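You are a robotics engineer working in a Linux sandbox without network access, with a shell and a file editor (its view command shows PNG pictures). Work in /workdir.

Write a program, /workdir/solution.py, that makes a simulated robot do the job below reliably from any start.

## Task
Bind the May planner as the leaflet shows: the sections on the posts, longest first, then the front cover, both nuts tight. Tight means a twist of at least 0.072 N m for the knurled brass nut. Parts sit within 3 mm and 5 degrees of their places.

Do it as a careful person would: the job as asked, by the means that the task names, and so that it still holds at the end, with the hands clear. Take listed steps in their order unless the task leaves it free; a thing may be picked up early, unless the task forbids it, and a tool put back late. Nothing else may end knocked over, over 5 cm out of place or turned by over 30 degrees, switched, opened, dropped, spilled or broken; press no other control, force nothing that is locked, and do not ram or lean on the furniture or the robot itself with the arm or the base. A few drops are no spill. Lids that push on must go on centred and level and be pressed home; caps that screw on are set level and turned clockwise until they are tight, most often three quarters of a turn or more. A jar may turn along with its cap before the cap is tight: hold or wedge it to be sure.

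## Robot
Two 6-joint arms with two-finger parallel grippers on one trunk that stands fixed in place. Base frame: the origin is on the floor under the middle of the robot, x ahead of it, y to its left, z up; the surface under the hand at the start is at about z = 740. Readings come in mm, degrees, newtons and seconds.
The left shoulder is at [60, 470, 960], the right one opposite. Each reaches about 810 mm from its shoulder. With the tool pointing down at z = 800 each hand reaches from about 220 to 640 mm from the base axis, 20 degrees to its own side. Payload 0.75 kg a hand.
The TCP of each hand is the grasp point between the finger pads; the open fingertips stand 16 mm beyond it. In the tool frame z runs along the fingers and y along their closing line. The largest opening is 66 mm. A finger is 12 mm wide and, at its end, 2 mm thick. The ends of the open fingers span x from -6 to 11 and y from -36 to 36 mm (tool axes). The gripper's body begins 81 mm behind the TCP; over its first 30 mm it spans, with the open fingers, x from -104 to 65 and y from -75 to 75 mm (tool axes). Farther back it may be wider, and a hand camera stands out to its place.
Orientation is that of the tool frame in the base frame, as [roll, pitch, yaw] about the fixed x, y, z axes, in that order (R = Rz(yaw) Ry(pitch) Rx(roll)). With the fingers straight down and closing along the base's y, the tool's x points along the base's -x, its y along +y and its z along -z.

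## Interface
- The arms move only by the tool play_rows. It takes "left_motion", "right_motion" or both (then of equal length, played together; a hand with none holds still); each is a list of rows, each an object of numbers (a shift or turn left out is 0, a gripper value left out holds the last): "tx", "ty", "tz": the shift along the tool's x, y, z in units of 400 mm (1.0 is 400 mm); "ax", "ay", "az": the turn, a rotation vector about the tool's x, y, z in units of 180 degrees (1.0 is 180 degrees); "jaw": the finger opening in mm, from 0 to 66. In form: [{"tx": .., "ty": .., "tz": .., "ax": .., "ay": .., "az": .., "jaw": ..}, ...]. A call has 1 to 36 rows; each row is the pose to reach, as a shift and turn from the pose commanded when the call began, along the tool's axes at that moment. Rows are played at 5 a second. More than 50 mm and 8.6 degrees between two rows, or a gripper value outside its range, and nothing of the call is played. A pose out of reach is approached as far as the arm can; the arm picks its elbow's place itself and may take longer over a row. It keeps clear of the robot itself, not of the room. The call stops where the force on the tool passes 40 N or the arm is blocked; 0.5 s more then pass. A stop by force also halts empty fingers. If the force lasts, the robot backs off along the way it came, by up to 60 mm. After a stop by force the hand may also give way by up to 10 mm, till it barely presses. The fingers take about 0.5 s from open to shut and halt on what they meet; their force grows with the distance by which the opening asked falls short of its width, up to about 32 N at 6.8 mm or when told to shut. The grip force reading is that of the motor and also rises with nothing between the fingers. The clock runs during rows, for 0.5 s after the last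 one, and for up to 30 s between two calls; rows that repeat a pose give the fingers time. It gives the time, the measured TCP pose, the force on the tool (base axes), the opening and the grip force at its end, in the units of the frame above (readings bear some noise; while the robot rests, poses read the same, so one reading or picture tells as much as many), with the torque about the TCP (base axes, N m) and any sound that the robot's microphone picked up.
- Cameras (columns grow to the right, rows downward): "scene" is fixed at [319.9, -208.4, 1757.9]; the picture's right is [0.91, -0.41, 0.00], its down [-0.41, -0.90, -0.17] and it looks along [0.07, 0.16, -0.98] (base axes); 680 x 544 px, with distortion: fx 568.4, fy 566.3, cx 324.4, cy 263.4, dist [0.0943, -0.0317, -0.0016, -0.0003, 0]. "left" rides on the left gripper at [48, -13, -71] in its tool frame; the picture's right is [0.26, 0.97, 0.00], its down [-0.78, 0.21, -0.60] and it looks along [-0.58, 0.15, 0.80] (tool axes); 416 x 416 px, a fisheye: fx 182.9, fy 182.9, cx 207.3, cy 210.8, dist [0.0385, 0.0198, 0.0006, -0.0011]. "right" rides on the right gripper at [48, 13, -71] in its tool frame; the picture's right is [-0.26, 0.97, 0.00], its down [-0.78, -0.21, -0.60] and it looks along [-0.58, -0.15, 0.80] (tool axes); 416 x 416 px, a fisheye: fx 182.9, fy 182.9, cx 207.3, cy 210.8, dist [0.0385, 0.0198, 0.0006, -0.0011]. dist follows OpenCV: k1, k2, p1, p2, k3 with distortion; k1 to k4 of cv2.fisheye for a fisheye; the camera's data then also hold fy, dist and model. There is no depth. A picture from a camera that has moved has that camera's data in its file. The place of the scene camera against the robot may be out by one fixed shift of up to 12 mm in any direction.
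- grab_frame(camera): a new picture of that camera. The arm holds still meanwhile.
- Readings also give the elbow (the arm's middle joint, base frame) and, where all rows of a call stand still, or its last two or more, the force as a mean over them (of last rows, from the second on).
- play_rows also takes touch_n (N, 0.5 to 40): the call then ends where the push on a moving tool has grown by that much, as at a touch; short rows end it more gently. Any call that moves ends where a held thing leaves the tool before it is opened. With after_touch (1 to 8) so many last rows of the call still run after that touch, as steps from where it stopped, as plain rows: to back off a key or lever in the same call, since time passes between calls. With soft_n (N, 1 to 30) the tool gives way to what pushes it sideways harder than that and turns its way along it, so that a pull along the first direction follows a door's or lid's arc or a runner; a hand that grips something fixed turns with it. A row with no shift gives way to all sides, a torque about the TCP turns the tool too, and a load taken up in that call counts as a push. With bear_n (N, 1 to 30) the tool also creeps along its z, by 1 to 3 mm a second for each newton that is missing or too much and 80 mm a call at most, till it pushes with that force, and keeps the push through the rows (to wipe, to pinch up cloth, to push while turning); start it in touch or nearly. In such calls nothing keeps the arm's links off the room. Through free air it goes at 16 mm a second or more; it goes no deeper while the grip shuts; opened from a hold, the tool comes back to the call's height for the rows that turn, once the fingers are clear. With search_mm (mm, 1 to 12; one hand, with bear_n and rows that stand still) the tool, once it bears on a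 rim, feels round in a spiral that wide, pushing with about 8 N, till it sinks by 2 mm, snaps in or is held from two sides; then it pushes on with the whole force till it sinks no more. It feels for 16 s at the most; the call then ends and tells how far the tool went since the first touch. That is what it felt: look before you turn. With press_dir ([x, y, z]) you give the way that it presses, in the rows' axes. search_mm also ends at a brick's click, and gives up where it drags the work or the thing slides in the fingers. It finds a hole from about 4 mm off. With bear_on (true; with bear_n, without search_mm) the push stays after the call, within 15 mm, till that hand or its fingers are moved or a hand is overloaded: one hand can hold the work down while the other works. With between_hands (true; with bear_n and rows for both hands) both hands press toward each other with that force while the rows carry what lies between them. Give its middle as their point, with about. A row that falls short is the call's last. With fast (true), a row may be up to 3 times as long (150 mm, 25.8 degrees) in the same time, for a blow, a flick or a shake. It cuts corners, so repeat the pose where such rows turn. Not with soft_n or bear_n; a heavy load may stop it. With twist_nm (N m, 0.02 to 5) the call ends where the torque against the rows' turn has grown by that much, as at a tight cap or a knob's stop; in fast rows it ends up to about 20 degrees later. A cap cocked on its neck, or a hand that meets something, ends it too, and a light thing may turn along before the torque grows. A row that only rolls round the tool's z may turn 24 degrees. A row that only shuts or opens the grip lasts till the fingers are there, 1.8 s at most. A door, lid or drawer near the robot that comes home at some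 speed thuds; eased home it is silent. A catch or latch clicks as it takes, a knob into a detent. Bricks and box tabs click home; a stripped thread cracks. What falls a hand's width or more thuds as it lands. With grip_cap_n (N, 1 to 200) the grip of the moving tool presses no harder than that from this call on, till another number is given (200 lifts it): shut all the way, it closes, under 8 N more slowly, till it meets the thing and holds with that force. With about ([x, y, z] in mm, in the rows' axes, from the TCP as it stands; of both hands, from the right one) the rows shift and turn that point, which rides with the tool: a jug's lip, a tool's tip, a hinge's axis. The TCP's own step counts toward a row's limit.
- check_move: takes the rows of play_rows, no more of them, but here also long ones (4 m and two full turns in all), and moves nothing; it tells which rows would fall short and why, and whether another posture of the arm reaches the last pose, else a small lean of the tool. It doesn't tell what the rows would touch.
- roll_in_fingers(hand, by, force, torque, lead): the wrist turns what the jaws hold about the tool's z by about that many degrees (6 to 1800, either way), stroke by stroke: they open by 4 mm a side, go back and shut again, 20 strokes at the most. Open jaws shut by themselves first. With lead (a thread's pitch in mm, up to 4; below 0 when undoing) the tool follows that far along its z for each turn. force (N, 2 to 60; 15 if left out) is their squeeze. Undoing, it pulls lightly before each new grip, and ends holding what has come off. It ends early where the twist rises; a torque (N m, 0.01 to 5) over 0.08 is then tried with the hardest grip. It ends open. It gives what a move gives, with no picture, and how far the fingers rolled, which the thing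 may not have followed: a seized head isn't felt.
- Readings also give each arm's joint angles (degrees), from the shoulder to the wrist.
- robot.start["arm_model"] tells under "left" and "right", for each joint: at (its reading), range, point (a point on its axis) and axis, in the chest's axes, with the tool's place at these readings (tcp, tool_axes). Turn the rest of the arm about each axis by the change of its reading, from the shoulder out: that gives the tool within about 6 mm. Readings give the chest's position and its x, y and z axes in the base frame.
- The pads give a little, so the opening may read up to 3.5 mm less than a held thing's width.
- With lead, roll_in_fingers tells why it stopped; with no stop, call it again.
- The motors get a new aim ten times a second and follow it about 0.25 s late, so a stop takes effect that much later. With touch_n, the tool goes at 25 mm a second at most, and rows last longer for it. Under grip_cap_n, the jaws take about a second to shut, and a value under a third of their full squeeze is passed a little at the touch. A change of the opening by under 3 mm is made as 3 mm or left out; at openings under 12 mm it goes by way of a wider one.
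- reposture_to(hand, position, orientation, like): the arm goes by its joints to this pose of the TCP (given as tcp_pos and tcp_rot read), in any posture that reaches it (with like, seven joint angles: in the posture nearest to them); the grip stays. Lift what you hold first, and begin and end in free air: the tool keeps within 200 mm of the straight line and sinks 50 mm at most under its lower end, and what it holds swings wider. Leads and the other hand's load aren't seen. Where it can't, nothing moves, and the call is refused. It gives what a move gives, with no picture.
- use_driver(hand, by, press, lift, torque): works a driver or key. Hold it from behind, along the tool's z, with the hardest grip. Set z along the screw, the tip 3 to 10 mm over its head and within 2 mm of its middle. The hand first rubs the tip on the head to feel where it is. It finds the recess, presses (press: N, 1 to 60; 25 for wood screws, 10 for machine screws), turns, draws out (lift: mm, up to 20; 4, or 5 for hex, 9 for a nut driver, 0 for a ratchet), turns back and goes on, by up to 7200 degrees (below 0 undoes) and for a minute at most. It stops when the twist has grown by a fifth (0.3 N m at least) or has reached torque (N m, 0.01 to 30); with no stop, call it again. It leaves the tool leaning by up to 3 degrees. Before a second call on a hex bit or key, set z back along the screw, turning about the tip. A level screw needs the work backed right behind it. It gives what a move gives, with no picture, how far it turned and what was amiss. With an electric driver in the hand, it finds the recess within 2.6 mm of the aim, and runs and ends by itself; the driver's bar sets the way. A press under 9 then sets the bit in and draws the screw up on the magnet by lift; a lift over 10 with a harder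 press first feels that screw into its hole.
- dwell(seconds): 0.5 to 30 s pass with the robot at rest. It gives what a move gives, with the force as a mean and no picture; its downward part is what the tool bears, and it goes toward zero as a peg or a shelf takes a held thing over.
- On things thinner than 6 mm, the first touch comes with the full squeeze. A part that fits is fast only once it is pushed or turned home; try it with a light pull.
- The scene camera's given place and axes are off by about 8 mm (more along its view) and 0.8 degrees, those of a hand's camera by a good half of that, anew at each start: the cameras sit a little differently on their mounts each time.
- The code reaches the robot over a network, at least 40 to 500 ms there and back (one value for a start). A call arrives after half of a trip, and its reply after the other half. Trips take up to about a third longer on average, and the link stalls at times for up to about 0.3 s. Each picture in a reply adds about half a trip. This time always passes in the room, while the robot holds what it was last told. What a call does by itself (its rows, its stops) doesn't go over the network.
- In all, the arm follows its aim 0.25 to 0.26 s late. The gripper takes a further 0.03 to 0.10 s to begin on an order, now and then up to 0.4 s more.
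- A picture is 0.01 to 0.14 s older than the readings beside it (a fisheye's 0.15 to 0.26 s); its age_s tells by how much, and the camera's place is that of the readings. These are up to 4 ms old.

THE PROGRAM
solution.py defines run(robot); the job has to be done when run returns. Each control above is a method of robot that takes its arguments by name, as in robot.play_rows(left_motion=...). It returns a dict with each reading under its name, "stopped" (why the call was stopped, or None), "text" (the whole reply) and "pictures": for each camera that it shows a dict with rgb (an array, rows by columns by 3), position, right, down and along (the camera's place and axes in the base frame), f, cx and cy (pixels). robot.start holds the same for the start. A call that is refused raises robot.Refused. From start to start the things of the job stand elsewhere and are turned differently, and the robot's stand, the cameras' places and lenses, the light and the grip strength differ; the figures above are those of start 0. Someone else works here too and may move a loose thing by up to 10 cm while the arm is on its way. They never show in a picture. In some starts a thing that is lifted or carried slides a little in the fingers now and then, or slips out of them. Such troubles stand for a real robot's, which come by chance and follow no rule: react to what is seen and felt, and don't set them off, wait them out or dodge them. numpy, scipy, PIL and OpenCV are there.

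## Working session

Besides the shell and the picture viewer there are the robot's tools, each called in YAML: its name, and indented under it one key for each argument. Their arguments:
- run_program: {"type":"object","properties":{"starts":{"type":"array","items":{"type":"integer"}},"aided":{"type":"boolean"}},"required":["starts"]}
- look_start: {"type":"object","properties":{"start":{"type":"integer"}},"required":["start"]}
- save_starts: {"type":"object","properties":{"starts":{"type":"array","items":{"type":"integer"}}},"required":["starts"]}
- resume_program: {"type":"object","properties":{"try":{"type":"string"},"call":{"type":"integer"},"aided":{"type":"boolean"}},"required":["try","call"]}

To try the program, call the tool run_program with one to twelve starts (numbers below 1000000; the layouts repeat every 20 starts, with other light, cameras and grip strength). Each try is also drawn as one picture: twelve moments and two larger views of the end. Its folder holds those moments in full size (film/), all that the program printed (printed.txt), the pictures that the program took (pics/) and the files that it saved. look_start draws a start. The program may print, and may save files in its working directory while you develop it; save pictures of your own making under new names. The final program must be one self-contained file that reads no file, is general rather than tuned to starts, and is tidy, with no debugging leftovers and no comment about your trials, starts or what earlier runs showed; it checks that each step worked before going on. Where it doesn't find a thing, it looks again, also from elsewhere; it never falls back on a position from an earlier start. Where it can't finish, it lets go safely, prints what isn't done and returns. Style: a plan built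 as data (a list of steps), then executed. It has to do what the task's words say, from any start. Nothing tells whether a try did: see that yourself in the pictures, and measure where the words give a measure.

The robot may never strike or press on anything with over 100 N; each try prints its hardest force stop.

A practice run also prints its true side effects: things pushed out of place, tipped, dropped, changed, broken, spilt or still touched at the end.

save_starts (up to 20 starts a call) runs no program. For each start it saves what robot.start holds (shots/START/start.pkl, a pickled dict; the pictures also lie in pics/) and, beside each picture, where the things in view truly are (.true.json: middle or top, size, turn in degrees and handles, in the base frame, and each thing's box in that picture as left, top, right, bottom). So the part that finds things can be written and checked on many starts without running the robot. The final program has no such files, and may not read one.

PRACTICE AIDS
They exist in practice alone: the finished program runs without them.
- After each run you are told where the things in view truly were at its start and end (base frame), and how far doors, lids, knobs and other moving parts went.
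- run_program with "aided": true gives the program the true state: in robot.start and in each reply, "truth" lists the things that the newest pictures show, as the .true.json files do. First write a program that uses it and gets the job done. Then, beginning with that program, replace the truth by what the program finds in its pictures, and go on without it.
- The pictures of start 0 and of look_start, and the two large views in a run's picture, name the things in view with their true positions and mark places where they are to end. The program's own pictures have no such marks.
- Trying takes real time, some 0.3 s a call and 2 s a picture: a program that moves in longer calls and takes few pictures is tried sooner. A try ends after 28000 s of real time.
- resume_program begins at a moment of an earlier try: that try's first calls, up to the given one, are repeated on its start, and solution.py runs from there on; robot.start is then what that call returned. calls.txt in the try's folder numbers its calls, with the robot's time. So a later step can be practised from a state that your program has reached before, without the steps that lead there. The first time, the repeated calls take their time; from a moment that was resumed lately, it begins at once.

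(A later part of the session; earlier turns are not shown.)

```bash
cd /workdir && wc -l src/*.py && cat src/60_job.py
```

```text
   68 src/00_head.py
   77 src/10_geom.py
  253 src/20_view.py
  232 src/30_arm.py
  158 src/40_board.py
  269 src/50_parts.py
  606 src/60_job.py
   43 src/90_run.py
 1706 total


# ---------------------------------------------------------------- the job

def hand(arm, point, lean, at=(0, 0, 0), roll=0):
    """The tool leaning to its own side, with its point 'at' on the given point; unrolled, it closes along x."""
    s, c = np.sin(np.radians(lean)), np.cos(np.radians(lean))
    T = frame(point, (0, -arm.sign * c, s), -arm.sign * X, (0, -arm.sign * s, -c))
    return T @ pose(turn=roll * Z) @ pose(-np.asarray(at, float))


def upright(point):
    """The tool pointing straight down and closing along y."""
    return pose(point, 180 * Y)


class Job:
    """The steps of the job. Poses are in the board's frame."""

    def __init__(self, robot):
        self.robot = robot
        self.arms = self.left, self.right = Arm(robot, "left"), Arm(robot, "right")
        self.board = Board(self.arms)
        self.leaves, floor = {}, CRADLE_TOP
        for name, length, thickness, _ in LEAVES:
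            self.leaves[name] = Leaf(name, length, thickness, floor)
            floor += thickness
        self.stack, self.turned = [], {}
        self.home = self.station = None

    # -- moving

    def where(self, arm):
        return self.board.true_of(arm, arm.read)

    def go(self, arm, *poses, **options):
        drive({arm: [self.board.read_of(arm, T) for T in poses]}, **options)

    def go_both(self, place, **options):
        drive({arm: [self.board.read_of(arm, place(arm))] for arm in self.arms}, **options)

    def rise(self, arm, height):
        """Lift the tool straight up to a height over the board."""
        T = self.where(arm)
        if T[2, 3] < height - 3:
            self.go(arm, raised(T, min(14, height - T[2, 3])), pace=NEAR_PACE, free=False)
            self.go(arm, raised(T, height - T[2, 3]), pace=CARRY_PACE)

    def travel(self, arm, T, **options):
        """Go to T over the top of everything on the board."""
        expect(arm.reaches(self.board.read_of(arm, T)), "a place is out of the arm's reach")
        self.rise(arm, CARRY_HEIGHT)
        self.go(arm, raised(T, max(0, CARRY_HEIGHT - T[2, 3])), T, pace=CARRY_PACE, **options)

    def carry(self, arm, T):
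        """Bring a load to T from beside the cradle, so that it hangs over the posts no longer than it must."""
        here = self.where(arm)
        lane = [pose((LANE - T[0, 3], y - T[1, 3], here[2, 3] - T[2, 3])) @ T for y in (here[1, 3], T[1, 3])]
        self.go(arm, *lane, T, pace=CARRY_PACE)

    def withdraw(self, arm):
        """Let go and take the hand back over its own end of the board."""
        arm.let_go(min(OPEN, arm.jaw + 25))
        self.rise(arm, CARRY_HEIGHT)
        if arm.sign * arm.rolled > 0:
            arm.roll_to(-60 * arm.sign)
        self.travel(arm, self.survey_pose(arm), jaw=OPEN)

    def lower(self, arm, goal, point, gate=0.0, within=0.45, span=0):
        """Let the tool down to the goal step by step, keeping its point over its place there.

        The last 'gate' mm are begun only once all within 'span' of the point is in line.
        It ends early where the tool meets something, and returns how far short that is.
        """
        target, waits, lag = apply(goal, point), 0, 0
        for _ in range(60):
            now = self.where(arm)
            miss, yaw = apply(now, point) - target, heading(now @ inv(goal))
            TRACE("lower", arm, miss, yaw, arm.push, lag)
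            if miss[2] < 0.4 or arm.push > 3 * TOUCH or (arm.push > TOUCH and lag > 2):
                break
            room, gain = miss[2] - gate, 1.0
            if room > 0.6:
                down, gain = min(room, 3.5), 1.0 if gate else 0.5
            elif room < -1.5:
                down, gain = min(miss[2], 1.5), 0.5
            elif np.linalg.norm(miss[:2]) + span * abs(np.radians(yaw)) < within or waits > 7:
                down = min(miss[2], 1.5)
            else:
                down, waits = 0, waits + 1
            before = arm.read[2, 3]
            arm.nudge(apply(arm.read, point), self.board.T[:3, :3] @ np.r_[-gain * miss[:2], -down], -gain * yaw)
            lag = max(0, 0.8 * lag + down - (before - arm.read[2, 3]))
        return miss[2]

    # -- looking

    def solids(self):
        return ([leaf.solid(leaf.T) for leaf in self.leaves.values() if leaf.T is not None]
                + [Nut.solid(pose((*POSTS[number, :2], STACK_TOP + NUT_HEIGHT))) for number in self.turned])

    @staticmethod
    def survey_pose(arm):
        out, height, lean = SURVEY
        return hand(arm, (0, arm.sign * out, height), lean)

    def note_leaves(self, view):
        """Note the loose leaves that a picture shows."""
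        for name, T in find_leaves(view).items():
            if self.leaves[name] not in self.stack:
                self.leaves[name].T = T

    def look(self, arm):
        view = self.board.glance(arm)
        self.board.track(arm, view, self.solids())
        return view

    def sight_board(self):
        """Find the board and the loose leaves on it."""
        views = self.board.find(self.solids())
        for view in views or ():
            self.note_leaves(view)
        return views is not None

    def survey(self, shift=np.eye(4)):
        """Find the board anew from over both its ends; shift is how it should have moved."""
        for lift in (0, 40, 80):
            self.go_both(lambda arm: shift @ raised(self.survey_pose(arm), lift), jaw=OPEN)
            if self.sight_board():
                return
        raise Setback("the binding board can't be made out")

    # -- the board

    def find_board(self):
        out, height, lean = SURVEY
        for x, lift in ((470, 30), (400, 80), (520, 80)):
            for arm in self.arms:
                arm.jump(hand(arm, (x, arm.sign * out - 30, TABLE_HEIGHT + height + lift), lean))
            if self.sight_board():
                return
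        raise Setback("the binding board isn't to be seen")

    def calibrate_cameras(self):
        """Find where each camera sits on its hand, from its fingers' outline over the bare table."""
        waiting = list(self.arms)
        for x, out in ((0, 90), (60, 110), (-60, 70)):
            fits = {arm: Fit(inv(arm.given_mount), spread(5, 5, 6, 0.35, 0.35, 0.35), 0, 0, 0) for arm in waiting}
            for jaw in (OPEN, 44):
                self.go_both(lambda arm: hand(arm, (x, arm.sign * (BOARD_SIZE[1] / 2 + out), 80), 0), jaw=jaw)
                for arm, fit in fits.items():
                    view, edges = arm.picture(), finger_edges(arm.jaw)
                    view.free = view.lens
                    T = fit.T if fit.used else view.best_shift(fit.T, edges[::2], lattice((16, 2), (16, 2), (20, 2)))
                    fits[arm] = view.fit(T, edges, fit.cov, (5, 3, 2, 2))
            for arm, fit in fits.items():
                TRACE("mount", arm, fit)
                if fit.share > 0.8 and fit.rms < 0.3:
                    arm.mount = inv(fit.T)
                    waiting.remove(arm)
            if not waiting:
                self.survey()
                self.home = self.board.T
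                return
        raise Setback("a hand's camera can't be calibrated")

    def slide_board(self, place):
        """Take the board between both hands by its ends and slide it over the table; None is its home."""
        goal, self.station = self.home if place is None else pose((*place, self.board.T[2, 3])), None

        def pad(arm, gap, z):
            end = (0, arm.sign * (BOARD_SIZE[1] / 2 + gap), z - BOARD_SIZE[2])
            return hand(arm, end, SLIDE_LEAN, FINGER_TIP + arm.sign * OPEN / 2 * Y, 90 * arm.sign)

        for _ in range(3):
            self.go_both(lambda arm: pad(arm, 14, 70), jaw=OPEN)
            self.drag(pad, goal, SLIDE_FORCE)
            self.survey(inv(self.board.T) @ goal)
            miss = six(inv(goal) @ self.board.T)
            if np.linalg.norm(miss[:2]) < (25 if place is None else 14) and abs(miss[5]) < 3:
                self.station = place
                return
        raise Setback("the board won't slide to its place")

    def drag(self, pad, goal, force):
        """Press a finger of each hand on an end of something and move it as the board would move to the goal.

        pad(arm, gap, z) is the tool's pose with the fingertip that far from the end and over the ground.
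        """
        self.go_both(lambda arm: pad(arm, 14, 16), pace=NEAR_PACE)
        self.go_both(lambda arm: pad(arm, 14, 6), pace=3)
        start, floor = self.board.T, dict.fromkeys(self.arms, 6)
        for _ in range(6):
            if all(arm.force[2] > TOUCH for arm in self.arms):
                break
            for arm in self.arms:
                floor[arm] -= 2 * (arm.force[2] <= TOUCH)
            self.go_both(lambda arm: pad(arm, 14, floor[arm]), pace=2, free=False)
            TRACE("slide", self)
        for squeeze in force * np.array([0.8, 1.45, 2]):
            for arm in self.arms:
                floor[arm] += np.clip(arm.force[2] / 3, 0, 3)
            self.go_both(lambda arm: pad(arm, -squeeze, floor[arm]), pace=4, free=False)
            TRACE("slide", self)
            if self.left.force[1] - self.right.force[1] > 2 * force:
                break
        grip = {arm: inv(start) @ arm.read for arm in self.arms}
        lead = {arm: (arm.goal - arm.read)[:3, 3] for arm in self.arms}
        count = int(np.ceil(np.linalg.norm(goal[:2, 3] - start[:2, 3]) / 20))
        for k in range(count + 1):
            T = between(start, goal, min(1, (k + 1) / count))
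            drive({arm: [pose(lead[arm]) @ T @ grip[arm]] for arm in self.arms}, pace=4, free=False)
            miss = {arm: (T @ grip[arm] - arm.read)[:3, 3] for arm in self.arms}
            TRACE("slide", self, miss)
            for arm in self.arms:
                along = np.mean([m[1] for m in miss.values()])
                lead[arm] += 0.7 * np.clip((miss[arm][0], along, miss[arm][2] + arm.force[2] / 8), -8, 8)
        drive({arm: [pose(10 * arm.sign * goal[:3, 1] + 2 * Z) @ arm.read] for arm in self.arms}, pace=4, free=False)
        TRACE("slide", self)
        drive({arm: [raised(arm.goal, 70)] for arm in self.arms}, pace=CARRY_PACE)

    # -- the leaves

    @staticmethod
    def grasp(arm, leaf):
        """The tool's pose in the leaf's frame."""
        return hand(arm, (0, -leaf.grips[0], -leaf.thickness - TIP_BELOW), LEAF_LEAN, FINGER_TIP)

    def sight_posts(self, arm):
        """With no leaf in the way, learn which readings put the hand over the posts."""
        leaf = self.leaves[COVER]
        for gap in (60, 8):
            self.go(arm, leaf.hover(gap) @ self.grasp(arm, leaf), pace=CARRY_PACE)
            expect(self.board.track(arm, self.board.glance(arm), self.solids()), "the cradle isn't to be seen")
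        arm.knows_posts = True

    def search_leaf(self, leaf):
        """Look for a leaf from over all parts of the board."""
        leaf.T = None
        for x, out, height in SEARCH:
            for arm in self.arms:
                self.travel(arm, hand(arm, (x, arm.sign * out, height), SURVEY[2]), jaw=OPEN)
                view = self.look(arm)
                self.travel(arm, self.survey_pose(arm))
                self.note_leaves(view)
                if leaf.T is None or leaf.near_cradle():
                    fallen = find_fallen(view, leaf)
                    if fallen is not None or leaf.T is None or leaf.on_stack():
                        leaf.T = fallen
                if leaf.T is not None:
                    return
        raise Setback(f"the {leaf.name} isn't to be seen")

    def free_leaf(self, leaf):
        """Take a leaf that leans against the stack or the posts by its ends and draw it off to the lane."""
        x, y, _ = apply(leaf.T, -leaf.length / 2 * Y)
        place = pose((x - 10, y, leaf.floor + 12) if leaf.on_stack() else (min(x - 10, 1), y, 0), heading(leaf.T) * Z)

        def pad(arm, gap, z):
            return place @ hand(arm, (0, arm.sign * (leaf.length / 2 + gap), z), DRAG_LEAN, FINGER_TIP, 90 * arm.sign)

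        self.go_both(lambda arm: hand(arm, (0, y / 2 + arm.sign * 130, 140), DRAG_LEAN))
        for arm in self.arms:
            self.look(arm)
        self.go_both(lambda arm: pad(arm, 14, 100 - place[2, 3]), jaw=0)
        self.drag(pad, self.board.T @ pose((LANE - 15 - x) * X), DRAG_FORCE)
        leaf.T = None
        self.survey()

    def locate_leaf(self, leaf):
        """See to it that the leaf's place is known and that the fingers have room beside it."""
        for _ in range(3):
            if leaf.T is None or leaf.near_cradle():
                self.search_leaf(leaf)
            if not leaf.near_cradle() or leaf.on_stack() and tilt(leaf.T) < STEEPEST:
                return
            self.free_leaf(leaf)
        raise Setback(f"the {leaf.name} won't come away from the stack")

    def bind(self, name):
        leaf = self.leaves[name]
        self.locate_leaf(leaf)
        if not leaf.seated():
            arms = self.arms if apply(leaf.T, leaf.middle)[1] > 40 else self.arms[::-1]
            arm = max(arms, key=lambda arm: arm.reaches(self.board.read_of(arm, leaf.T @ self.grasp(arm, leaf))))
            if not arm.knows_posts:
                self.sight_posts(arm)
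            self.grip_leaf(arm, leaf)
            self.rise(arm, CARRY_HEIGHT)
            self.thread_leaf(arm, leaf)
            self.release_leaf(arm, leaf)
            self.travel(arm, self.survey_pose(arm))
        self.stack.append(leaf)

    def grip_leaf(self, arm, leaf):
        edges, least = (leaf.page, 0.55) if leaf.near_cradle() else (leaf.edges, 0.7)
        grasp, T, leaf.T = self.grasp(arm, leaf), leaf.T, None
        self.travel(arm, raised(T @ grasp, 65), jaw=OPEN)
        for height, doubt in ((24, spread(6, 6, 5, 3, 4, 3)), (8, spread(2, 2, 1.5, 1, 1, 1))):
            view = self.board.glance(arm)
            fit = view.fit_wide(view.board @ T, edges, doubt, pivot=leaf.middle)
            TRACE("leaf", arm, view, fit, edges, (), view.board @ T)
            expect(fit.used > 60 and fit.share > least and leaf_name(view, fit.T) in (leaf.name, None),
                   f"the {leaf.name} isn't where it was")
            T = inv(view.board) @ fit.T
            self.go(arm, raised(T @ grasp, height), pace=NEAR_PACE)
        short = self.lower(arm, T @ grasp, FINGER_TIP, gate=5, within=1.5)
        TRACE("short", short, six(T))
        if short < 9:
            arm.grip(LEAF_WIDTH - 10, grip_cap_n=LEAF_FORCE)
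        if abs(arm.jaw - LEAF_WIDTH) > 3.5:
            leaf.grips.append(leaf.grips.pop(0))
            raise Setback(f"the fingers didn't get round the {leaf.name}")
        arm.load, arm.held, arm.source = leaf, inv(self.where(arm)) @ T, self.where(arm)
        TRACE("grip", arm, arm.held)

    def watch_leaf(self, arm, leaf):
        """Measure how the leaf sits in the fingers, and where they are; returns the leaf's pose."""
        expect(abs(arm.jaw - LEAF_WIDTH) < 3.5, f"the {leaf.name} slipped out")
        view, guess = self.board.glance(arm), inv(arm.mount) @ arm.held
        for doubt in (spread(1, 2, 1.5, 2, 1, 1), spread(2, 8, 3, 8, 3, 3)):
            fit = view.fit_wide(guess, leaf.edges, doubt, pivot=(0, -leaf.grips[0], 0))
            TRACE("held", arm, view, fit, leaf.edges, (), guess)
            if fit.used > 50 and fit.share > 0.55:
                arm.held = arm.mount @ fit.T
                self.board.track(arm, view, self.solids(), [leaf.solid(arm.held)])
                return self.where(arm) @ arm.held
        raise Setback(f"the {leaf.name} can't be made out in the fingers")

    def thread_leaf(self, arm, leaf):
        """Bring the leaf's holes over the tips of the posts and on to their shanks."""
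        self.carry(arm, leaf.hover(28) @ inv(arm.held))
        self.watch_leaf(arm, leaf)
        for _ in range(3):
            self.go(arm, leaf.hover(22) @ inv(arm.held), leaf.hover(9) @ inv(arm.held), pace=3)
            if tilt(self.watch_leaf(arm, leaf)) < 2.5:
                self.lower(arm, leaf.hover(-4) @ inv(arm.held), apply(arm.held, BETWEEN_HOLES), 5.5, span=37)
                if self.ease_leaf(arm, leaf):
                    return
            self.rise(arm, CARRY_HEIGHT)
        raise Setback(f"the {leaf.name} won't go on the posts")

    def ease_leaf(self, arm, leaf):
        """Wiggle the leaf under a light push past the step below the posts' tips; tells whether it went.

        The cover's seat lies too close under the step to tell the two apart, so it gets all wiggles.
        """
        for size in WIGGLES:
            T = self.watch_leaf(arm, leaf)
            miss = apply(T, [(*hole, -leaf.thickness) for hole in HOLES]) - POSTS
            height = POST_TOP + miss[:, 2].max()
            TRACE("holes", miss, arm.push)
            if height > POST_TOP - 1 and size > WIGGLES[1] or abs(miss[:, :2]).max() > HOLE_RADIUS:
                return False
            if height < STACK_TOP - 1:
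                return True
            shift = np.r_[-0.5 * miss[:, :2].mean(0), -3.5 * (arm.push < TOUCH and tilt(T) < 3.5)]
            arm.nudge(apply(arm.read @ arm.held, BETWEEN_HOLES), self.board.T[:3, :3] @ shift, -0.5 * heading(T), size)
        return leaf.name == COVER and height < STACK_TOP + 3

    def release_leaf(self, arm, leaf):
        """Run the leaf down the posts, let it go and see that it lies on the stack."""
        seat, held, point = leaf.seat, arm.held, apply(arm.held, BETWEEN_HOLES)
        fingers = max(0, 1.5 - apply(inv(held), FINGER_TIP)[2] - leaf.thickness)
        for size in WIGGLES:
            if self.lower(arm, raised(seat, fingers + 0.5) @ inv(held), point) < 3:
                break
            arm.nudge(apply(arm.read, point), np.zeros(3), 0, size)
        else:
            raise Setback(f"the {leaf.name} jams on the posts")
        arm.grip(OPEN)
        arm.load = None
        self.go(arm, leaf.hover(9) @ inv(held), pace=NEAR_PACE)
        view, hanging = self.board.glance(arm), leaf.hanging()
        self.board.track(arm, view, self.solids() + [leaf.solid(seat), leaf.solid(hanging)])
        fit = max((view.fit(view.board @ T, leaf.edges, doubt, (4, 3, 2), pivot=leaf.middle)
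                   for T, doubt in ((seat, spread(1, 1, 1.5, 1, 1, 1)), (hanging, spread(1, 1, 3, 2, 4, 1)))),
                  key=lambda fit: fit.used)
        TRACE("seated", arm, view, fit, leaf.edges, (), view.board @ seat)
        leaf.T = inv(view.board) @ fit.T
        expect(fit.share > 0.5 and leaf.seated(), f"the {leaf.name} doesn't lie on the stack")

    def seat_planner(self):
        """See that the planner sits in its shallow cradle; if it has ridden up, ease it back by its cover."""
        arm, cover = self.left, self.leaves[COVER]
        for _ in range(3):
            self.travel(arm, raised(cover.seat @ self.grasp(arm, cover), 50), jaw=OPEN)
            view = self.look(arm)
            fit = view.fit_wide(view.board @ cover.seat, cover.edges, spread(5, 5, 1.5, 2, 2, 2), pivot=cover.middle)
            TRACE("seated", arm, view, fit, cover.edges, (), view.board @ cover.seat)
            expect(fit.used > 60 and fit.share > 0.5, "the planner isn't to be seen in its cradle")
            cover.T = inv(view.board) @ fit.T
            if cover.seated(within=3.5):
                return
            self.grip_leaf(arm, cover)
            arm.load = None
            self.go(arm, raised(self.where(arm), 5), raised(cover.seat, 6) @ inv(arm.held), pace=FINE_PACE)
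            self.lower(arm, cover.seat @ inv(arm.held), apply(arm.held, cover.middle), gate=4, span=100)
            self.release_leaf(arm, cover)
        raise Setback("the planner won't sit in its cradle")

    # -- the nuts

    def search_nut(self, arm, spots):
        """The place of a loose nut, looked for from over these spots."""
        for x, y in spots:
            over = upright((x, y, 125))
            if arm.reaches(self.board.read_of(arm, over)):
                self.travel(arm, over, jaw=NUT_OPENING)
                found = find_nuts(self.look(arm), self.solids())
                if found:
                    return max(found, key=lambda place: place[1, 3])
        raise Setback("no loose nut is to be seen")

    @staticmethod
    def pinch(place, lean):
        """The tool's pose round a nut at this place: it closes along the place's y and leans toward its x."""
        return place @ pose(NUT_HEIGHT / 2 * Z, (180 + lean) * Y) @ pose(NUT_HEIGHT / 2 * Z - NUT_AXIS)

    def take_nut(self, arm, place, lean):
        """Grip a loose nut with the fingertips down beside it, which tells how deep it sits in them.

        Returns whether it stood on its open end.
        """
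        yaw, floor = heading(place), place[2, 3]
        self.travel(arm, raised(self.pinch(place, lean), 110))
        self.look(arm)
        self.go(arm, raised(self.pinch(place, lean), 45), pace=CARRY_PACE)
        for doubt, height in ((4, 24), (2, 18)):
            view = self.board.glance(arm)
            fit, stands = sight_nut(view, place, doubt)
            expect(fit.used >= 20 and fit.share > 0.5, "the nut isn't where it was")
            seen = inv(view.board) @ fit.T
            place = pose((*seen[:2, 3], floor), (yaw + (0 if stands else wrap(heading(seen) - yaw, 90))) * Z)
            self.go(arm, raised(self.pinch(place, lean), height), pace=NEAR_PACE)
        short = self.lower(arm, raised(self.pinch(place, lean), -7), NUT_AXIS, gate=15, within=0.7)
        TRACE("short", short, stands, six(place))
        expect(abs(short - 7) < 6, "the fingers didn't get down beside the nut")
        arm.grip(NUT_RADIUS, grip_cap_n=NUT_FORCE)
        expect(abs(arm.jaw - Nut.width) < 3.5, "the fingers missed the nut")
        arm.load, arm.held, arm.source = Nut, pose(NUT_AXIS - NUT_HEIGHT * Z, 180 * Y), self.where(arm)
        return not shows_bore(view, fit.T @ Nut.standing) and stands

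    def put_nut(self, arm, place, lean):
        self.travel(arm, raised(self.pinch(place, lean), 25))
        self.lower(arm, raised(self.pinch(place, lean), -15), NUT_AXIS)
        arm.let_go(NUT_OPENING)

    def pick_nut(self, arm):
        """Lift a nut, open end down. One that has fallen over is taken into the clear and tumbled upright."""
        clearing, spots = pose((*NUT_CLEARING, 0), CLEARING_YAW * Z), NUT_SEARCH
        for _ in range(6):
            place, spots = self.search_nut(arm, spots), (NUT_CLEARING, *NUT_SEARCH)
            x, y, floor = place[:3, 3] - CRADLE_X * X
            lean = NUT_LEAN * np.sign(x) * (floor == 0 and abs(x) < LEAF_WIDTH and abs(y) < CRADLE_ENDS[1] + 10)
            ready = self.take_nut(arm, place, lean)
            if ready and not lean:
                self.watch_nut(arm, self.board.glance(arm))
                return self.rise(arm, CARRY_HEIGHT)
            by_its_ends = arm.jaw < (NUT_HEIGHT + Nut.width) / 2
            self.put_nut(arm, *((clearing @ pose(turn=-90 * Z), 0) if by_its_ends else (clearing, lean)))
            if not ready:
                self.take_nut(arm, clearing, TUMBLE[0])
                self.put_nut(arm, clearing, TUMBLE[1])
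        raise Setback("the nut won't stand upright")

    @staticmethod
    def watch_nut(arm, view):
        """Measure how the nut sits in the fingers; returns how far it has moved in them."""
        view.free, before = view.lens, arm.held
        fit = fit_nut(view, inv(arm.mount) @ before, spread(1.5, 0.2, 0.2, 0.1, 0.1, 0.1))
        TRACE("nutfit", arm, view, fit, Nut.outline(fit.T), (), inv(arm.mount) @ before)
        expect(abs(arm.jaw - Nut.width) < 3.5 and fit.share > 0.6, "the nut can't be made out in the fingers")
        arm.held = arm.mount @ fit.T
        TRACE("in hand", arm.held[:3, 3])
        return np.linalg.norm((arm.held - before)[:3, 3])

    def set_nut(self, arm, post):
        """Set the nut over the post's tip, which it takes in by a good millimetre.

        A nut that has met the tip is never lifted again: it may have caught the thread and take the planner along.
        """
        def over(gap):
            return pose(post + (gap + NUT_HEIGHT) * Z) @ inv(arm.held)

        self.carry(arm, over(30))
        for _ in range(2):
            expect(self.watch_nut(arm, self.look(arm)) < 1.2, "the nut has shifted in the fingers")
            self.go(arm, over(10), pace=3)
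            self.look(arm)
            foot = apply(arm.held, -NUT_HEIGHT * Z)
            sunk = 8 - self.lower(arm, over(-8), foot, gate=9.5)
            TRACE("set", sunk, 0)
            if -1.5 < sunk < 5:
                arm.load = None
                if sunk < 1.4:
                    arm.nudge(apply(arm.read, foot), np.zeros(3), 0, WIGGLES[0])
                return
            self.rise(arm, over(30)[2, 3])
        raise Setback("the nut won't go on the post")

    def meet_nut(self, arm, number):
        """Centre the open fingers round the nut on its post, with their tips clear of the cover."""
        height, nudges = TURNING_HEIGHT + PITCH * max(0, THREAD_TURN - self.turned[number]) / 360, 0
        for _ in range(30):
            miss = apply(self.where(arm), ROLL_AXIS) - (*POSTS[number, :2], height)
            TRACE("  centre", miss.round(1), arm.force)
            expect(np.linalg.norm(miss[:2]) < 9 and arm.push < 3 * TOUCH, "the fingers don't get round the nut")
            if abs(miss[2]) > 2.5:
                arm.heave(-3 * np.sign(miss[2]))
            elif np.linalg.norm(miss[:2]) > 1.4 and nudges < 4:
                arm.nudge(apply(arm.read, ROLL_AXIS), self.board.T[:3, :3] @ np.r_[-0.7 * miss[:2], 0], 0)
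                nudges += 1
            else:
                return
        raise Setback("the fingers don't settle round the nut")

    def reach_for_nut(self, arm, number):
        """Come down on a nut that was left on its post."""
        post = POSTS[number]
        self.seat_planner()
        for height, pace in ((65, CARRY_PACE), (40, NEAR_PACE)):
            self.go(arm, upright(post + height * Z), pace=pace, jaw=NUT_OPENING)
            view = self.board.glance(arm)
            expect(self.board.track(arm, view, self.solids()), "the board isn't where it was")
        if not bears_nut(view, post):
            del self.turned[number]
            raise Setback("the nut has come off its post")
        arm.roll_to(-STROKE / 2)
        now = self.where(arm)
        self.lower(arm, pose((*post[:2], TURNING_HEIGHT + 2) - apply(now, ROLL_AXIS)) @ now, ROLL_AXIS, 11, 1.5)
        self.meet_nut(arm, number)

    def roll_back(self, arm, number):
        """Let go of the nut on its post and make ready for the next stroke."""
        TRACE("stroke", self.turned[number], arm.jaw, arm.twist, arm.force, apply(self.where(arm), ROLL_AXIS), np.degrees(self.where(arm)[:2, 2]))
        arm.bear(-BEARING_FORCE)
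        arm.grip(NUT_OPENING)
        arm.roll_to(-STROKE / 2)
        self.meet_nut(arm, number)

    @staticmethod
    def grip_nut(arm, force):
        """Grip the nut and bear down on it, lest the light planner ride up out of its shallow cradle."""
        arm.grip(0, grip_cap_n=force)
        expect(abs(arm.jaw - Nut.width) < 3.5, "the fingers missed the nut on its post")
        arm.bear(BEARING_FORCE)

    def tighten_nut(self, arm):
        """Make a stroke in small steps with the hardest grip; tells whether the nut got tight.

        It is tight once it takes ample twist, over the joint's own friction, or enough
        twist while it stands still, so that its corners force the fingers apart.
        """
        idle, twists, jaws = [], [], []
        for _ in range(7):
            arm.roll(1.5, rest=2)
            idle.append(arm.twist)
        self.grip_nut(arm, HARDEST_GRIP)
        while arm.rolled < STROKE / 2:
            arm.roll(3.5, rest=2)
            twists.append(arm.twist - np.mean(idle[1:]))
            jaws.append(arm.jaw)
            twist = sum(twists[-4:]) / 4
            if twist >= AMPLE_TWIST or twist >= SLIP_TWIST and arm.jaw > min(jaws) + 0.6:
                TRACE("tight", np.round(idle, 2), np.round(twists, 2), jaws, apply(self.where(arm), ROLL_AXIS), arm.force)
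                return True
        TRACE("loose", np.round(idle, 2), np.round(twists, 2), jaws)
        return False

    def fasten(self, number):
        arm = self.left
        if number in self.turned:
            self.reach_for_nut(arm, number)
        else:
            self.pick_nut(arm)
            self.set_nut(arm, POSTS[number])
            self.turned[number] = 0
            self.roll_back(arm, number)
        while self.turned[number] < THREAD_TURN:
            self.grip_nut(arm, NUT_FORCE)
            arm.roll_to(STROKE / 2)
            self.turned[number] += STROKE
            self.roll_back(arm, number)
        while not self.tighten_nut(arm):
            self.turned[number] += STROKE
            expect(self.turned[number] < MOST_TURN, "the nut doesn't get tight")
            self.roll_back(arm, number)
        arm.bear(-BEARING_FORCE)
        self.withdraw(arm)

    # -- after a setback

    def recover(self):
        """Put down what a hand still holds, take both hands out of the way and see where the board is."""
        for arm in self.arms:
            arm.goal = arm.read
            if arm.load and abs(arm.jaw - arm.load.width) < 3.5:
                self.travel(arm, raised(arm.source, 15))
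                self.lower(arm, arm.source, FINGER_TIP)
            if arm.anchor:
                self.withdraw(arm)
        if self.home is not None:
            self.survey()
        if self.station and np.linalg.norm(self.board.T[:2, 3] - self.station) > 40:
            self.slide_board(self.station)
```

```bash
cd /workdir && cat src/90_run.py && cat src/00_head.py && cat dev/build.py
```

```text
PLAN = [
    ("find the binding board", Job.find_board),
    ("calibrate the cameras", Job.calibrate_cameras),
    ("bring the board within both hands' reach", Job.slide_board, LEAF_STATION),
    *[(f"put the {name} on the posts", Job.bind, name) for name, *_ in LEAVES],
    ("bring the posts within upright reach", Job.slide_board, NUT_STATION),
    ("screw the first nut tight", Job.fasten, 0),
    ("keep the planner in its cradle", Job.seat_planner),
    ("screw the second nut tight", Job.fasten, 1),
    ("leave the planner in its cradle", Job.seat_planner),
    ("slide the board back to its place", Job.slide_board, None),
]


def attempt(robot, step, *arguments):
    """Try a step once; returns what went wrong, or None."""
    try:
        step(*arguments)
    except (Setback, robot.Refused) as setback:
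        TRACE("SETBACK", setback)
        return str(setback)
    except (ValueError, IndexError) as error:
        TRACE("SETBACK", traceback.format_exc())
        return f"a picture shows too little to go by ({error})"
    return None


def run(robot):
    job = Job(robot)
    for done, (title, step, *arguments) in enumerate(PLAN):
        TRACE("step", title)
        for _ in range(ATTEMPTS):
            fault = attempt(robot, step, job, *arguments)
            if fault is None:
                break
            print(f"Trying to {title}: {fault}")
            attempt(robot, job.recover)
        else:
            print("Not done:", "; ".join(entry[0] for entry in PLAN[done:]))
            return
    print("The planner is bound.")
import cv2
import numpy as np
from scipy.spatial import ConvexHull
from scipy.spatial.transform import Rotation

# The robot
JOINTS = [0, 1, 3, 4, 5, 6]
FRICTION = np.radians([0.25, 0.6, 0.3, 0.15, 0.1, 0.2])
SAG = np.radians([0, 0.9, 0.5, 0, 0.1, 0])
MOST_SAG = np.radians(3)
WRIST = 200
JOINT_STIFFNESS = 1.5e5  # N mm for a radian
MOST_ROWS, REST_ROWS, ROW_TURN, ROW_ROLL = 36, 3, 6.0, 20.0
FREE_PACE, CARRY_PACE, NEAR_PACE, FINE_PACE = 28.0, 18.0, 5.0, 1.5
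OPEN, HARDEST_GRIP, TOUCH = 66, 200, 4
ATTEMPTS = 8
LENS_CIRCLE = 0.505
EDGE_NOISE = 0.35
FINGER_TIP = (3.4, 0, 16.3)
FINGER_OUTLINE = (  # from, to (y outward from the pad), the share that is used, the free side
    ((8.21, -0.04, 16.25), (-1.45, -0.04, 16.25), (0.25, 0.75), (0, 0, 1)),
    ((-1.45, -0.04, 16.25), (-25.91, 6.78, -50.76), (0.05, 0.9), (-1, 0, 0)),
    ((8.21, 2.09, 16.25), (16.99, 21.16, -27.48), (0.06, 0.75), (1, 1, 0)))
FINGER_SOLIDS = (
    [(8.2, 0, 16.3), (-1.5, 0, 16.3), (8.2, 2.1, 16.3), (-1.5, 2.1, 16.3), (18, 5.5, -35), (18, 24, -35),
     (-27, 6.5, -53), (-27, 26, -53), (18, 7, -75), (18, 27, -75), (-20, 7, -75), (-20, 27, -75)],
    [(18, 6, -33), (18, 27, -33), (24, 6, -38), (24, 27, -38), (26, 6, -46), (26, 27, -46),
     (24, 6, -53), (24, 27, -53), (18, 6, -58), (18, 27, -58)])
PALM_SOLID = [(x, y, z) for x in (-104, 15) for y in (-75, 75) for z in (-70, -100)]

# The binding board, in its own frame: the origin is the middle of its top
TABLE_HEIGHT = 740
BOARD_SIZE = (330, 740, 9)
CRADLE_X, CRADLE_HALF_WIDTH, CRADLE_ENDS, CRADLE_TOP = 50, 35.8, (84, 108.3), 15
BACK_BOARD_LENGTH = 200
STACK_TOP, POST_TOP = 46, 53
POSTS = np.array([(68, 86, POST_TOP), (68, 12, POST_TOP)])

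# The planner's parts; a leaf's frame lies on its top, in the middle of its punched end
LEAF_WIDTH = 55
HOLES, HOLE_RADIUS = ((18, -14), (18, -88)), 3
BETWEEN_HOLES = np.r_[np.mean(HOLES, 0), 0]
LEAF_REST, MOST_DROOP, STEEPEST = 9, 17, 35
NUT_RADIUS, NUT_RIM, NUT_HEIGHT = 7.75, 7.05, 12
COVER, PALEST = "front cover", "pink section"
TAB = 12
LEAVES = (  # name, length, thickness, hue of the tab
    ("blue section", 196, 4, -155), ("purple section", 184, 4, -72), ("orange section", 172, 4, 20),
    ("yellow section", 160, 4, 49), ("green section", 148, 4, 93), ("red section", 136, 4, 3),
    ("pink section", 124, 4, -12), (COVER, 112, 3, None))

# How the job is done
LEAF_STATION, NUT_STATION = (395, -40), (395, 75)
SURVEY = (375, 175, 25)  # distance from the middle, height, lean
SEARCH = ((15, 70, 150), (-40, 135, 150), (0, 375, 175), (90, 110, 130), (-90, 300, 130), (90, 300, 130), (0, 460, 150))
SLIDE_LEAN, SLIDE_FORCE, DRAG_LEAN, DRAG_FORCE = 22, 15, 30, 7
LEAF_LEAN, LEAF_GRIPS, LEAF_FORCE, TIP_BELOW = 18, (60, 85, 40), 18, 0.5
WIGGLES = (2, 3, 4, 5, 6, 6, 6, 6)
NUT_SEARCH = ((-50, 40), (-50, -60), (-50, 150), (-120, 40), (-50, 260), (-50, -140), (110, 120))
NUT_GROUNDS = (((-165, -200), (165, 200), 0), ((22, -12), (79, 101), STACK_TOP))  # corners and height
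NUT_OPENING, NUT_FORCE, BEARING_FORCE = 30, 21, 5
NUT_CLEARING, CLEARING_YAW, TUMBLE, NUT_LEAN = (-75, 150), 45, (30, -45), 25
NUT_AXIS = np.array([2, 0, FINGER_TIP[2]])  # where a carried nut's axis passes between the fingertips
ROLL_AXIS = FINGER_TIP[2] * np.array([0, 0, 1])
TURNING_HEIGHT, PITCH = STACK_TOP + 5.5, 0.8
STROKE, THREAD_TURN, MOST_TURN = 260, 2000, 4000
SLIP_TWIST, AMPLE_TWIST = 0.085, 0.13
CARRY_HEIGHT, LANE = 90, -35
# usage: build.py [final | RUN NCALLS [experiment.py]]
import sys,glob,re,os
src=''.join(open(f).read() for f in sorted(glob.glob('/workdir/src/*.py')))
if len(sys.argv)>1 and sys.argv[1]=='final':
    src=''.join(l for l in src.splitlines(True) if not l.strip().startswith('TRACE('))
else:
    snap=f'/workdir/runs/{sys.argv[1]}/snap_{sys.argv[2]}.pkl' if len(sys.argv)>2 and sys.argv[1]!='-' else None
    assert not snap or os.path.exists(snap),snap
    src+='\nnp.set_printoptions(precision=2,suppress=True,linewidth=200)\nSNAP=%r\n'%(snap,)+open('/workdir/dev/trace.py').read()
    if len(sys.argv)>3: src+='\n'+open(sys.argv[3]).read()
compile(src,'solution.py','exec'); open('/workdir/solution.py','w').write(src)
```

```bash
cd /workdir && cat src/30_arm.py
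```

```text
# ---------------------------------------------------------------- arms

class Setback(Exception):
    """Something went wrong that another attempt may put right."""


def expect(holds, otherwise):
    if not holds:
        raise Setback(otherwise)


class Chain:
    """An arm's kinematics, in the frame of its readings."""

    def __init__(self, start, side):
        model = start["arm_model"][side]
        chest = frame(start["chest position"], *start["chest axes"])
        self.rest = np.radians(model["at"])[JOINTS]
        self.limits = np.radians(model["range"])[JOINTS]
        self.points = apply(chest, model["point"])[JOINTS]
        self.axes = unit(np.array(model["axis"])[JOINTS] @ chest[:3, :3].T)
        self.tool = chest @ frame(model["tcp"], *model["tool_axes"])
        self.shoulder = self.points[1]
        self.spin = np.sign(self.axes[5] @ self.tool[:3, 2])

    def forward(self, q):
        """The tool's pose at these joint angles, and the Jacobian there."""
        turns = Rotation.from_rotvec(self.axes * (q - self.rest)[:, None]).as_matrix()
        T, axes, points = np.eye(4), [], []
        for axis, point, turn in zip(self.axes, self.points, turns):
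            axes.append(T[:3, :3] @ axis)
            points.append(apply(T, point))
            link = np.eye(4)
            link[:3, :3], link[:3, 3] = turn, point - turn @ point
            T = T @ link
        T = T @ self.tool
        return T, np.vstack([np.cross(axes, T[:3, 3] - np.array(points)).T, np.array(axes).T])

    def solve(self, goal, q):
        """The joint angles nearest to q that reach the goal, or come closest to it."""
        weight = np.array([1, 1, 1, 200, 200, 200])
        for _ in range(40):
            T, J = self.forward(q)
            miss = np.r_[goal[:3, 3] - T[:3, 3], np.radians(turn_of(goal @ inv(T)))] * weight
            J = J * weight[:, None]
            step = np.linalg.solve(J.T @ J + 25 * np.eye(6), J.T @ miss)
            q = np.clip(q + step * min(1, 0.3 / max(abs(step).max(), 1e-9)), *self.limits.T)
            if abs(step).max() < 2e-5:
                break
        return q


class Arm:
    """One arm with its camera.

    The joints are soft and stick, so each aim leads the wanted pose by the sag that was last
    seen and by the friction in the direction of travel. The readings are off from the truth
    in a smooth way, so each picture of the board leaves an anchor that ties them to it.
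    """

    def __init__(self, robot, side):
        self.robot, self.side = robot, side
        self.sign = 1 if side == "left" else -1
        self.chain = Chain(robot.start, side)
        self.note(robot.start)
        self.aim = self.goal = self.read
        self.sag, self.slack, self.unloaded = -SAG, np.zeros(6), self.force[2]
        self.given_mount = inv(self.read) @ View(robot.start["pictures"][side]).read
        self.mount = self.given_mount
        self.anchor, self.anchors, self.knows_posts = None, [], False
        self.load = self.held = self.source = None

    def note(self, reply):
        self.read = pose(reply[self.side + "_tcp_pos"])
        self.read[:3, :3] = Rotation.from_euler("xyz", reply[self.side + "_tcp_rot"], degrees=True).as_matrix()
        self.q = self.chain.solve(self.read, np.radians(reply[self.side + "_joint angles"])[JOINTS])
        self.jaw = reply[self.side + "_gripper_width"]
        self.force = np.array(reply[self.side + "_force"])
        self.twist = -self.read[:3, 2] @ reply[self.side + "_wrist_torque"]

    @property
    def push(self):
        return self.force[2] - self.unloaded

    @property
    def rolled(self):
        """How far the last joint is turned clockwise from the middle of its range."""
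        return self.chain.spin * np.degrees(self.q[5])

    def aims(self, path):
        """The poses to command so that the readings follow the path."""
        q, aims = self.chain.solve(self.goal, self.q), []
        for T in path:
            ahead = self.chain.solve(T, q)
            self.slack = np.clip(self.slack + 6 * (ahead - q), -FRICTION, FRICTION)
            aims.append(self.chain.forward(ahead + self.sag + self.slack)[0])
            q = ahead
        self.goal = path[-1]
        return aims

    def learn_sag(self):
        lead = self.chain.solve(self.aim, self.q) - self.q - self.slack
        self.sag, self.goal, self.unloaded = np.clip(lead, -MOST_SAG, MOST_SAG), self.read, self.force[2]

    def halt(self):
        """After a stop the robot holds the tool where it is, and takes that as the aim."""
        self.aim, self.goal, self.sag = self.read, self.read, -self.slack

    def reaches(self, goal):
        miss = six(inv(goal) @ self.chain.forward(self.chain.solve(goal, self.q))[0])
        return np.linalg.norm(miss[:3]) < 3 and np.linalg.norm(miss[3:]) < 2

    def swing(self, point, shift, turn):
        """The turn about the wrist that shifts a point sideways and turns it about the vertical."""
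        (x, y, z), spin = point - apply(self.read, -WRIST * Z), np.radians(turn)
        wrist = apply(self.aim, -WRIST * Z)
        return pose(wrist, np.degrees([(spin * x - shift[1]) / z, (spin * y + shift[0]) / z, spin])) @ pose(-wrist)

    def nudge(self, point, shift, turn, wiggle=0):
        """Shift a point that rides with the tool a little, and turn it about the vertical.

        All but the way down is left to the wrist, whose joints stick far less than the others.
        With wiggle, the point weaves by that many mm to all sides on its way.
        """
        swing = self.swing(point, shift, turn)
        aim = raised(swing @ self.aim, min(0, shift[2] - (apply(swing, point) - point)[2]))
        lead = six(inv(self.read) @ aim)
        expect(np.linalg.norm(lead[:3]) < 40 and np.linalg.norm(lead[3:]) < 9, "the arm doesn't follow")
        count, aims = 24 if wiggle else 1 + int(np.linalg.norm(shift) / FINE_PACE), []
        for share in np.arange(1, count + 1) / count:
            x, y, yaw = wiggle * np.array([1, 0.7, 0.15]) * np.sin(np.pi * share * np.array([8, 3, 5]))
            aims.append(self.swing(point, (x, y), yaw) @ between(self.aim, aim, share))
        play({self: aims + [aim]})
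        self.goal = self.read

    def heave(self, height):
        """Raise the aim by the shoulder alone."""
        q = self.chain.solve(self.aim, self.q)
        q[1] += height / self.chain.forward(q)[1][2, 1]
        play({self: [self.chain.forward(q)[0]] * 2})
        self.goal = self.read

    def bear(self, force):
        """Bear down that much harder on what the fingers hold."""
        q = self.chain.solve(self.aim, self.q) - force * self.chain.forward(self.q)[1][2] / JOINT_STIFFNESS
        play({self: [between(self.aim, self.chain.forward(q)[0], share) for share in (0.5, 1)]})
        self.goal = self.read

    def grip(self, jaw, **options):
        play({self: [self.aim] * 6}, jaw, **options)
        self.goal = self.read

    def let_go(self, jaw):
        """Ease off, so that the fingertips don't jam on what they press, and open them."""
        if self.push > TOUCH:
            self.bear(-self.push)
        self.grip(jaw)
        self.load = None

    def roll(self, turn, rest=1):
        """Roll the tool clockwise, by its last joint alone."""
        count = max(1, int(np.ceil(abs(turn) / ROW_ROLL)))
        aims = [self.aim @ pose(turn=turn * (k + 1) / count * Z) for k in range(count)]
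        play({self: aims + aims[-1:] * rest})
        self.goal = self.read

    def roll_to(self, angle):
        self.roll(angle - self.rolled)

    def jump(self, goal):
        """Go through free air by the joints; this also makes the aim known again."""
        q = self.chain.solve(goal, self.q)
        like = np.insert(np.degrees(q), 2, 0.0)
        aim = self.chain.forward(q - SAG)[0]
        self.note(self.robot.reposture_to(
            hand=self.side, position=aim[:3, 3].tolist(), like=like.tolist(),
            orientation=Rotation.from_matrix(aim[:3, :3]).as_euler("xyz", degrees=True).tolist()))
        self.aim, self.goal, self.sag, self.slack = aim, self.read, -SAG, np.zeros(6)

    def picture(self):
        view = View(self.robot.grab_frame(camera=self.side)["pictures"][self.side])
        view.mask_hand(inv(self.mount), self.jaw)
        self.read = view.read @ inv(self.given_mount)
        return view

    def plane(self, T):
        """The turn of the arm's own vertical plane when the tool is at T."""
        out = apply(T, -WRIST * Z) - self.chain.shoulder
        return pose(turn=np.degrees(np.arctan2(out[1], out[0])) * Z)[:3, :3]


def drive(routes, pace=FREE_PACE, jaw=None, free=True):
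    """Take arms together through waypoints (poses as read); pace is in mm a row.

    A free move touches nothing, so it comes to rest and shows how far the arm sags.
    """
    paths = {arm: [] for arm in routes}
    corners = {arm: [arm.goal] + list(route) for arm, route in routes.items()}
    for k in range(len(next(iter(routes.values())))):
        legs = np.array([six(inv(c[k]) @ c[k + 1]) for c in corners.values()])
        count = int(np.ceil(max(np.linalg.norm(legs[:, :3], axis=1).max() / pace,
                                np.linalg.norm(legs[:, 3:], axis=1).max() / ROW_TURN, 1)))
        for arm, c in corners.items():
            paths[arm] += [between(c[k], c[k + 1], (i + 1) / count) for i in range(count)]
    play({arm: arm.aims(path + path[-1:] * REST_ROWS * free) for arm, path in paths.items()}, jaw)
    if free:
        for arm in routes:
            arm.learn_sag()


def play(aims, jaw=None, **options):
    """Command each arm's poses, one a row."""
    robot = next(iter(aims)).robot
    for first in range(0, len(next(iter(aims.values()))), MOST_ROWS):
        parts = {arm: poses[first:first + MOST_ROWS] for arm, poses in aims.items()}
        reply = robot.play_rows(**options, **{arm.side + "_motion": [row(inv(arm.aim) @ T, jaw) for T in part]
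                                              for arm, part in parts.items()})
        for arm, part in parts.items():
            arm.aim = part[-1]
            arm.note(reply)
            if reply["stopped"]:
                arm.halt()
        if reply["stopped"]:
            raise Setback(reply["stopped"])


def row(step, jaw):
    values = np.r_[step[:3, 3] / 400, turn_of(step) / 180]
    entry = dict(zip(("tx", "ty", "tz", "ax", "ay", "az"), values.tolist()))
    return entry if jaw is None else dict(entry, jaw=float(jaw))
```

```bash
cd /workdir && ls runs | tail -15 && cat dev/nutstat.py && cat dev/score.py && cat dev/ed.py
```

```text
031x_start103
032_start104
033_start103
034_start112
034_start113
034_start114
034_start115
034_start116
034_start117
034_start118
034_start119
034_start120
034_start121
034_start122
034_start123
import glob,re,sys,numpy as np
np.set_printoptions(precision=1,suppress=True,linewidth=200)
for f in sorted(glob.glob(f'/workdir/runs/{sys.argv[1]}_*/dbg.txt')):
    txt=re.sub(r'\n(?!\[\d+/)',' ',open(f).read()); n=None; name=f.split('/')[-2][4:]
    for part in re.split(r'\] step ',txt)[1:]:
        L=part.split('\n')
        if L[0].startswith('screw'):
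            n='second' in L[0]; c=[];o=''
            for l in L:
                m=re.findall(r'\[([^\]]*)\]',l)
                if '] stroke' in l: c.append(np.array(m[2].split(),float)); turned=float(l.split()[2])
                if '] set ' in l: o+=' set %.1f'%float(l.split()[2])
                if '] tight' in l:
                    tw=np.array(m[2].split(),float); j=np.array(m[3].split(','),float); o+=' tight@%d tw %.3f dj %.1f'%(turned+10+3.5*len(tw),tw[-4:].mean(),j[-1]-j.min())
                if 'SETBACK' in l: o+=' !'+l.split('SETBACK')[1][:30]
            if c: c=np.array(c)-(68,(86,12)[n],0); print(name,int(n),'x',' '.join('%.0f'%v for v in c[:,0]),'|y| %.1f'%abs(c[:,1]).max(),'z %.0f-%.0f'%(c[1:,2].min(),c[1:,2].max()) if len(c)>1 else '',o)
        if 'planner in' in L[0]:
            print('     seat',' ; '.join(re.sub(r' +',' ',re.sub(r'^\S+ |left | sig.*|at \[.*?\] ','',l)) for l in L if '] track' in l or '] seated' in l)[:230])
# prints the trouble lines of a batch
import glob,sys,re
for f in sorted(glob.glob(f'/workdir/runs/{sys.argv[1]}_*/printed.txt')):
    print(f.split('/')[-2],[re.sub(r'Trying to |stopped in row.*?\): |; the commanded.*','',l.strip())[:70] for l in open(f)][:6])
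def sub(fn,old,new,count=1):
    fn='/workdir/src/'+fn; s=open(fn).read(); assert old in s,(fn,old[:60]); open(fn,'w').write(s.replace(old,new) if count==0 else s.replace(old,new,count))
def cut(fn,start,end,new):
    fn='/workdir/src/'+fn; s=open(fn).read(); a=s.index(start); b=s.index(end,a) if end else len(s); open(fn,'w').write(s[:a]+new+s[b:])
```

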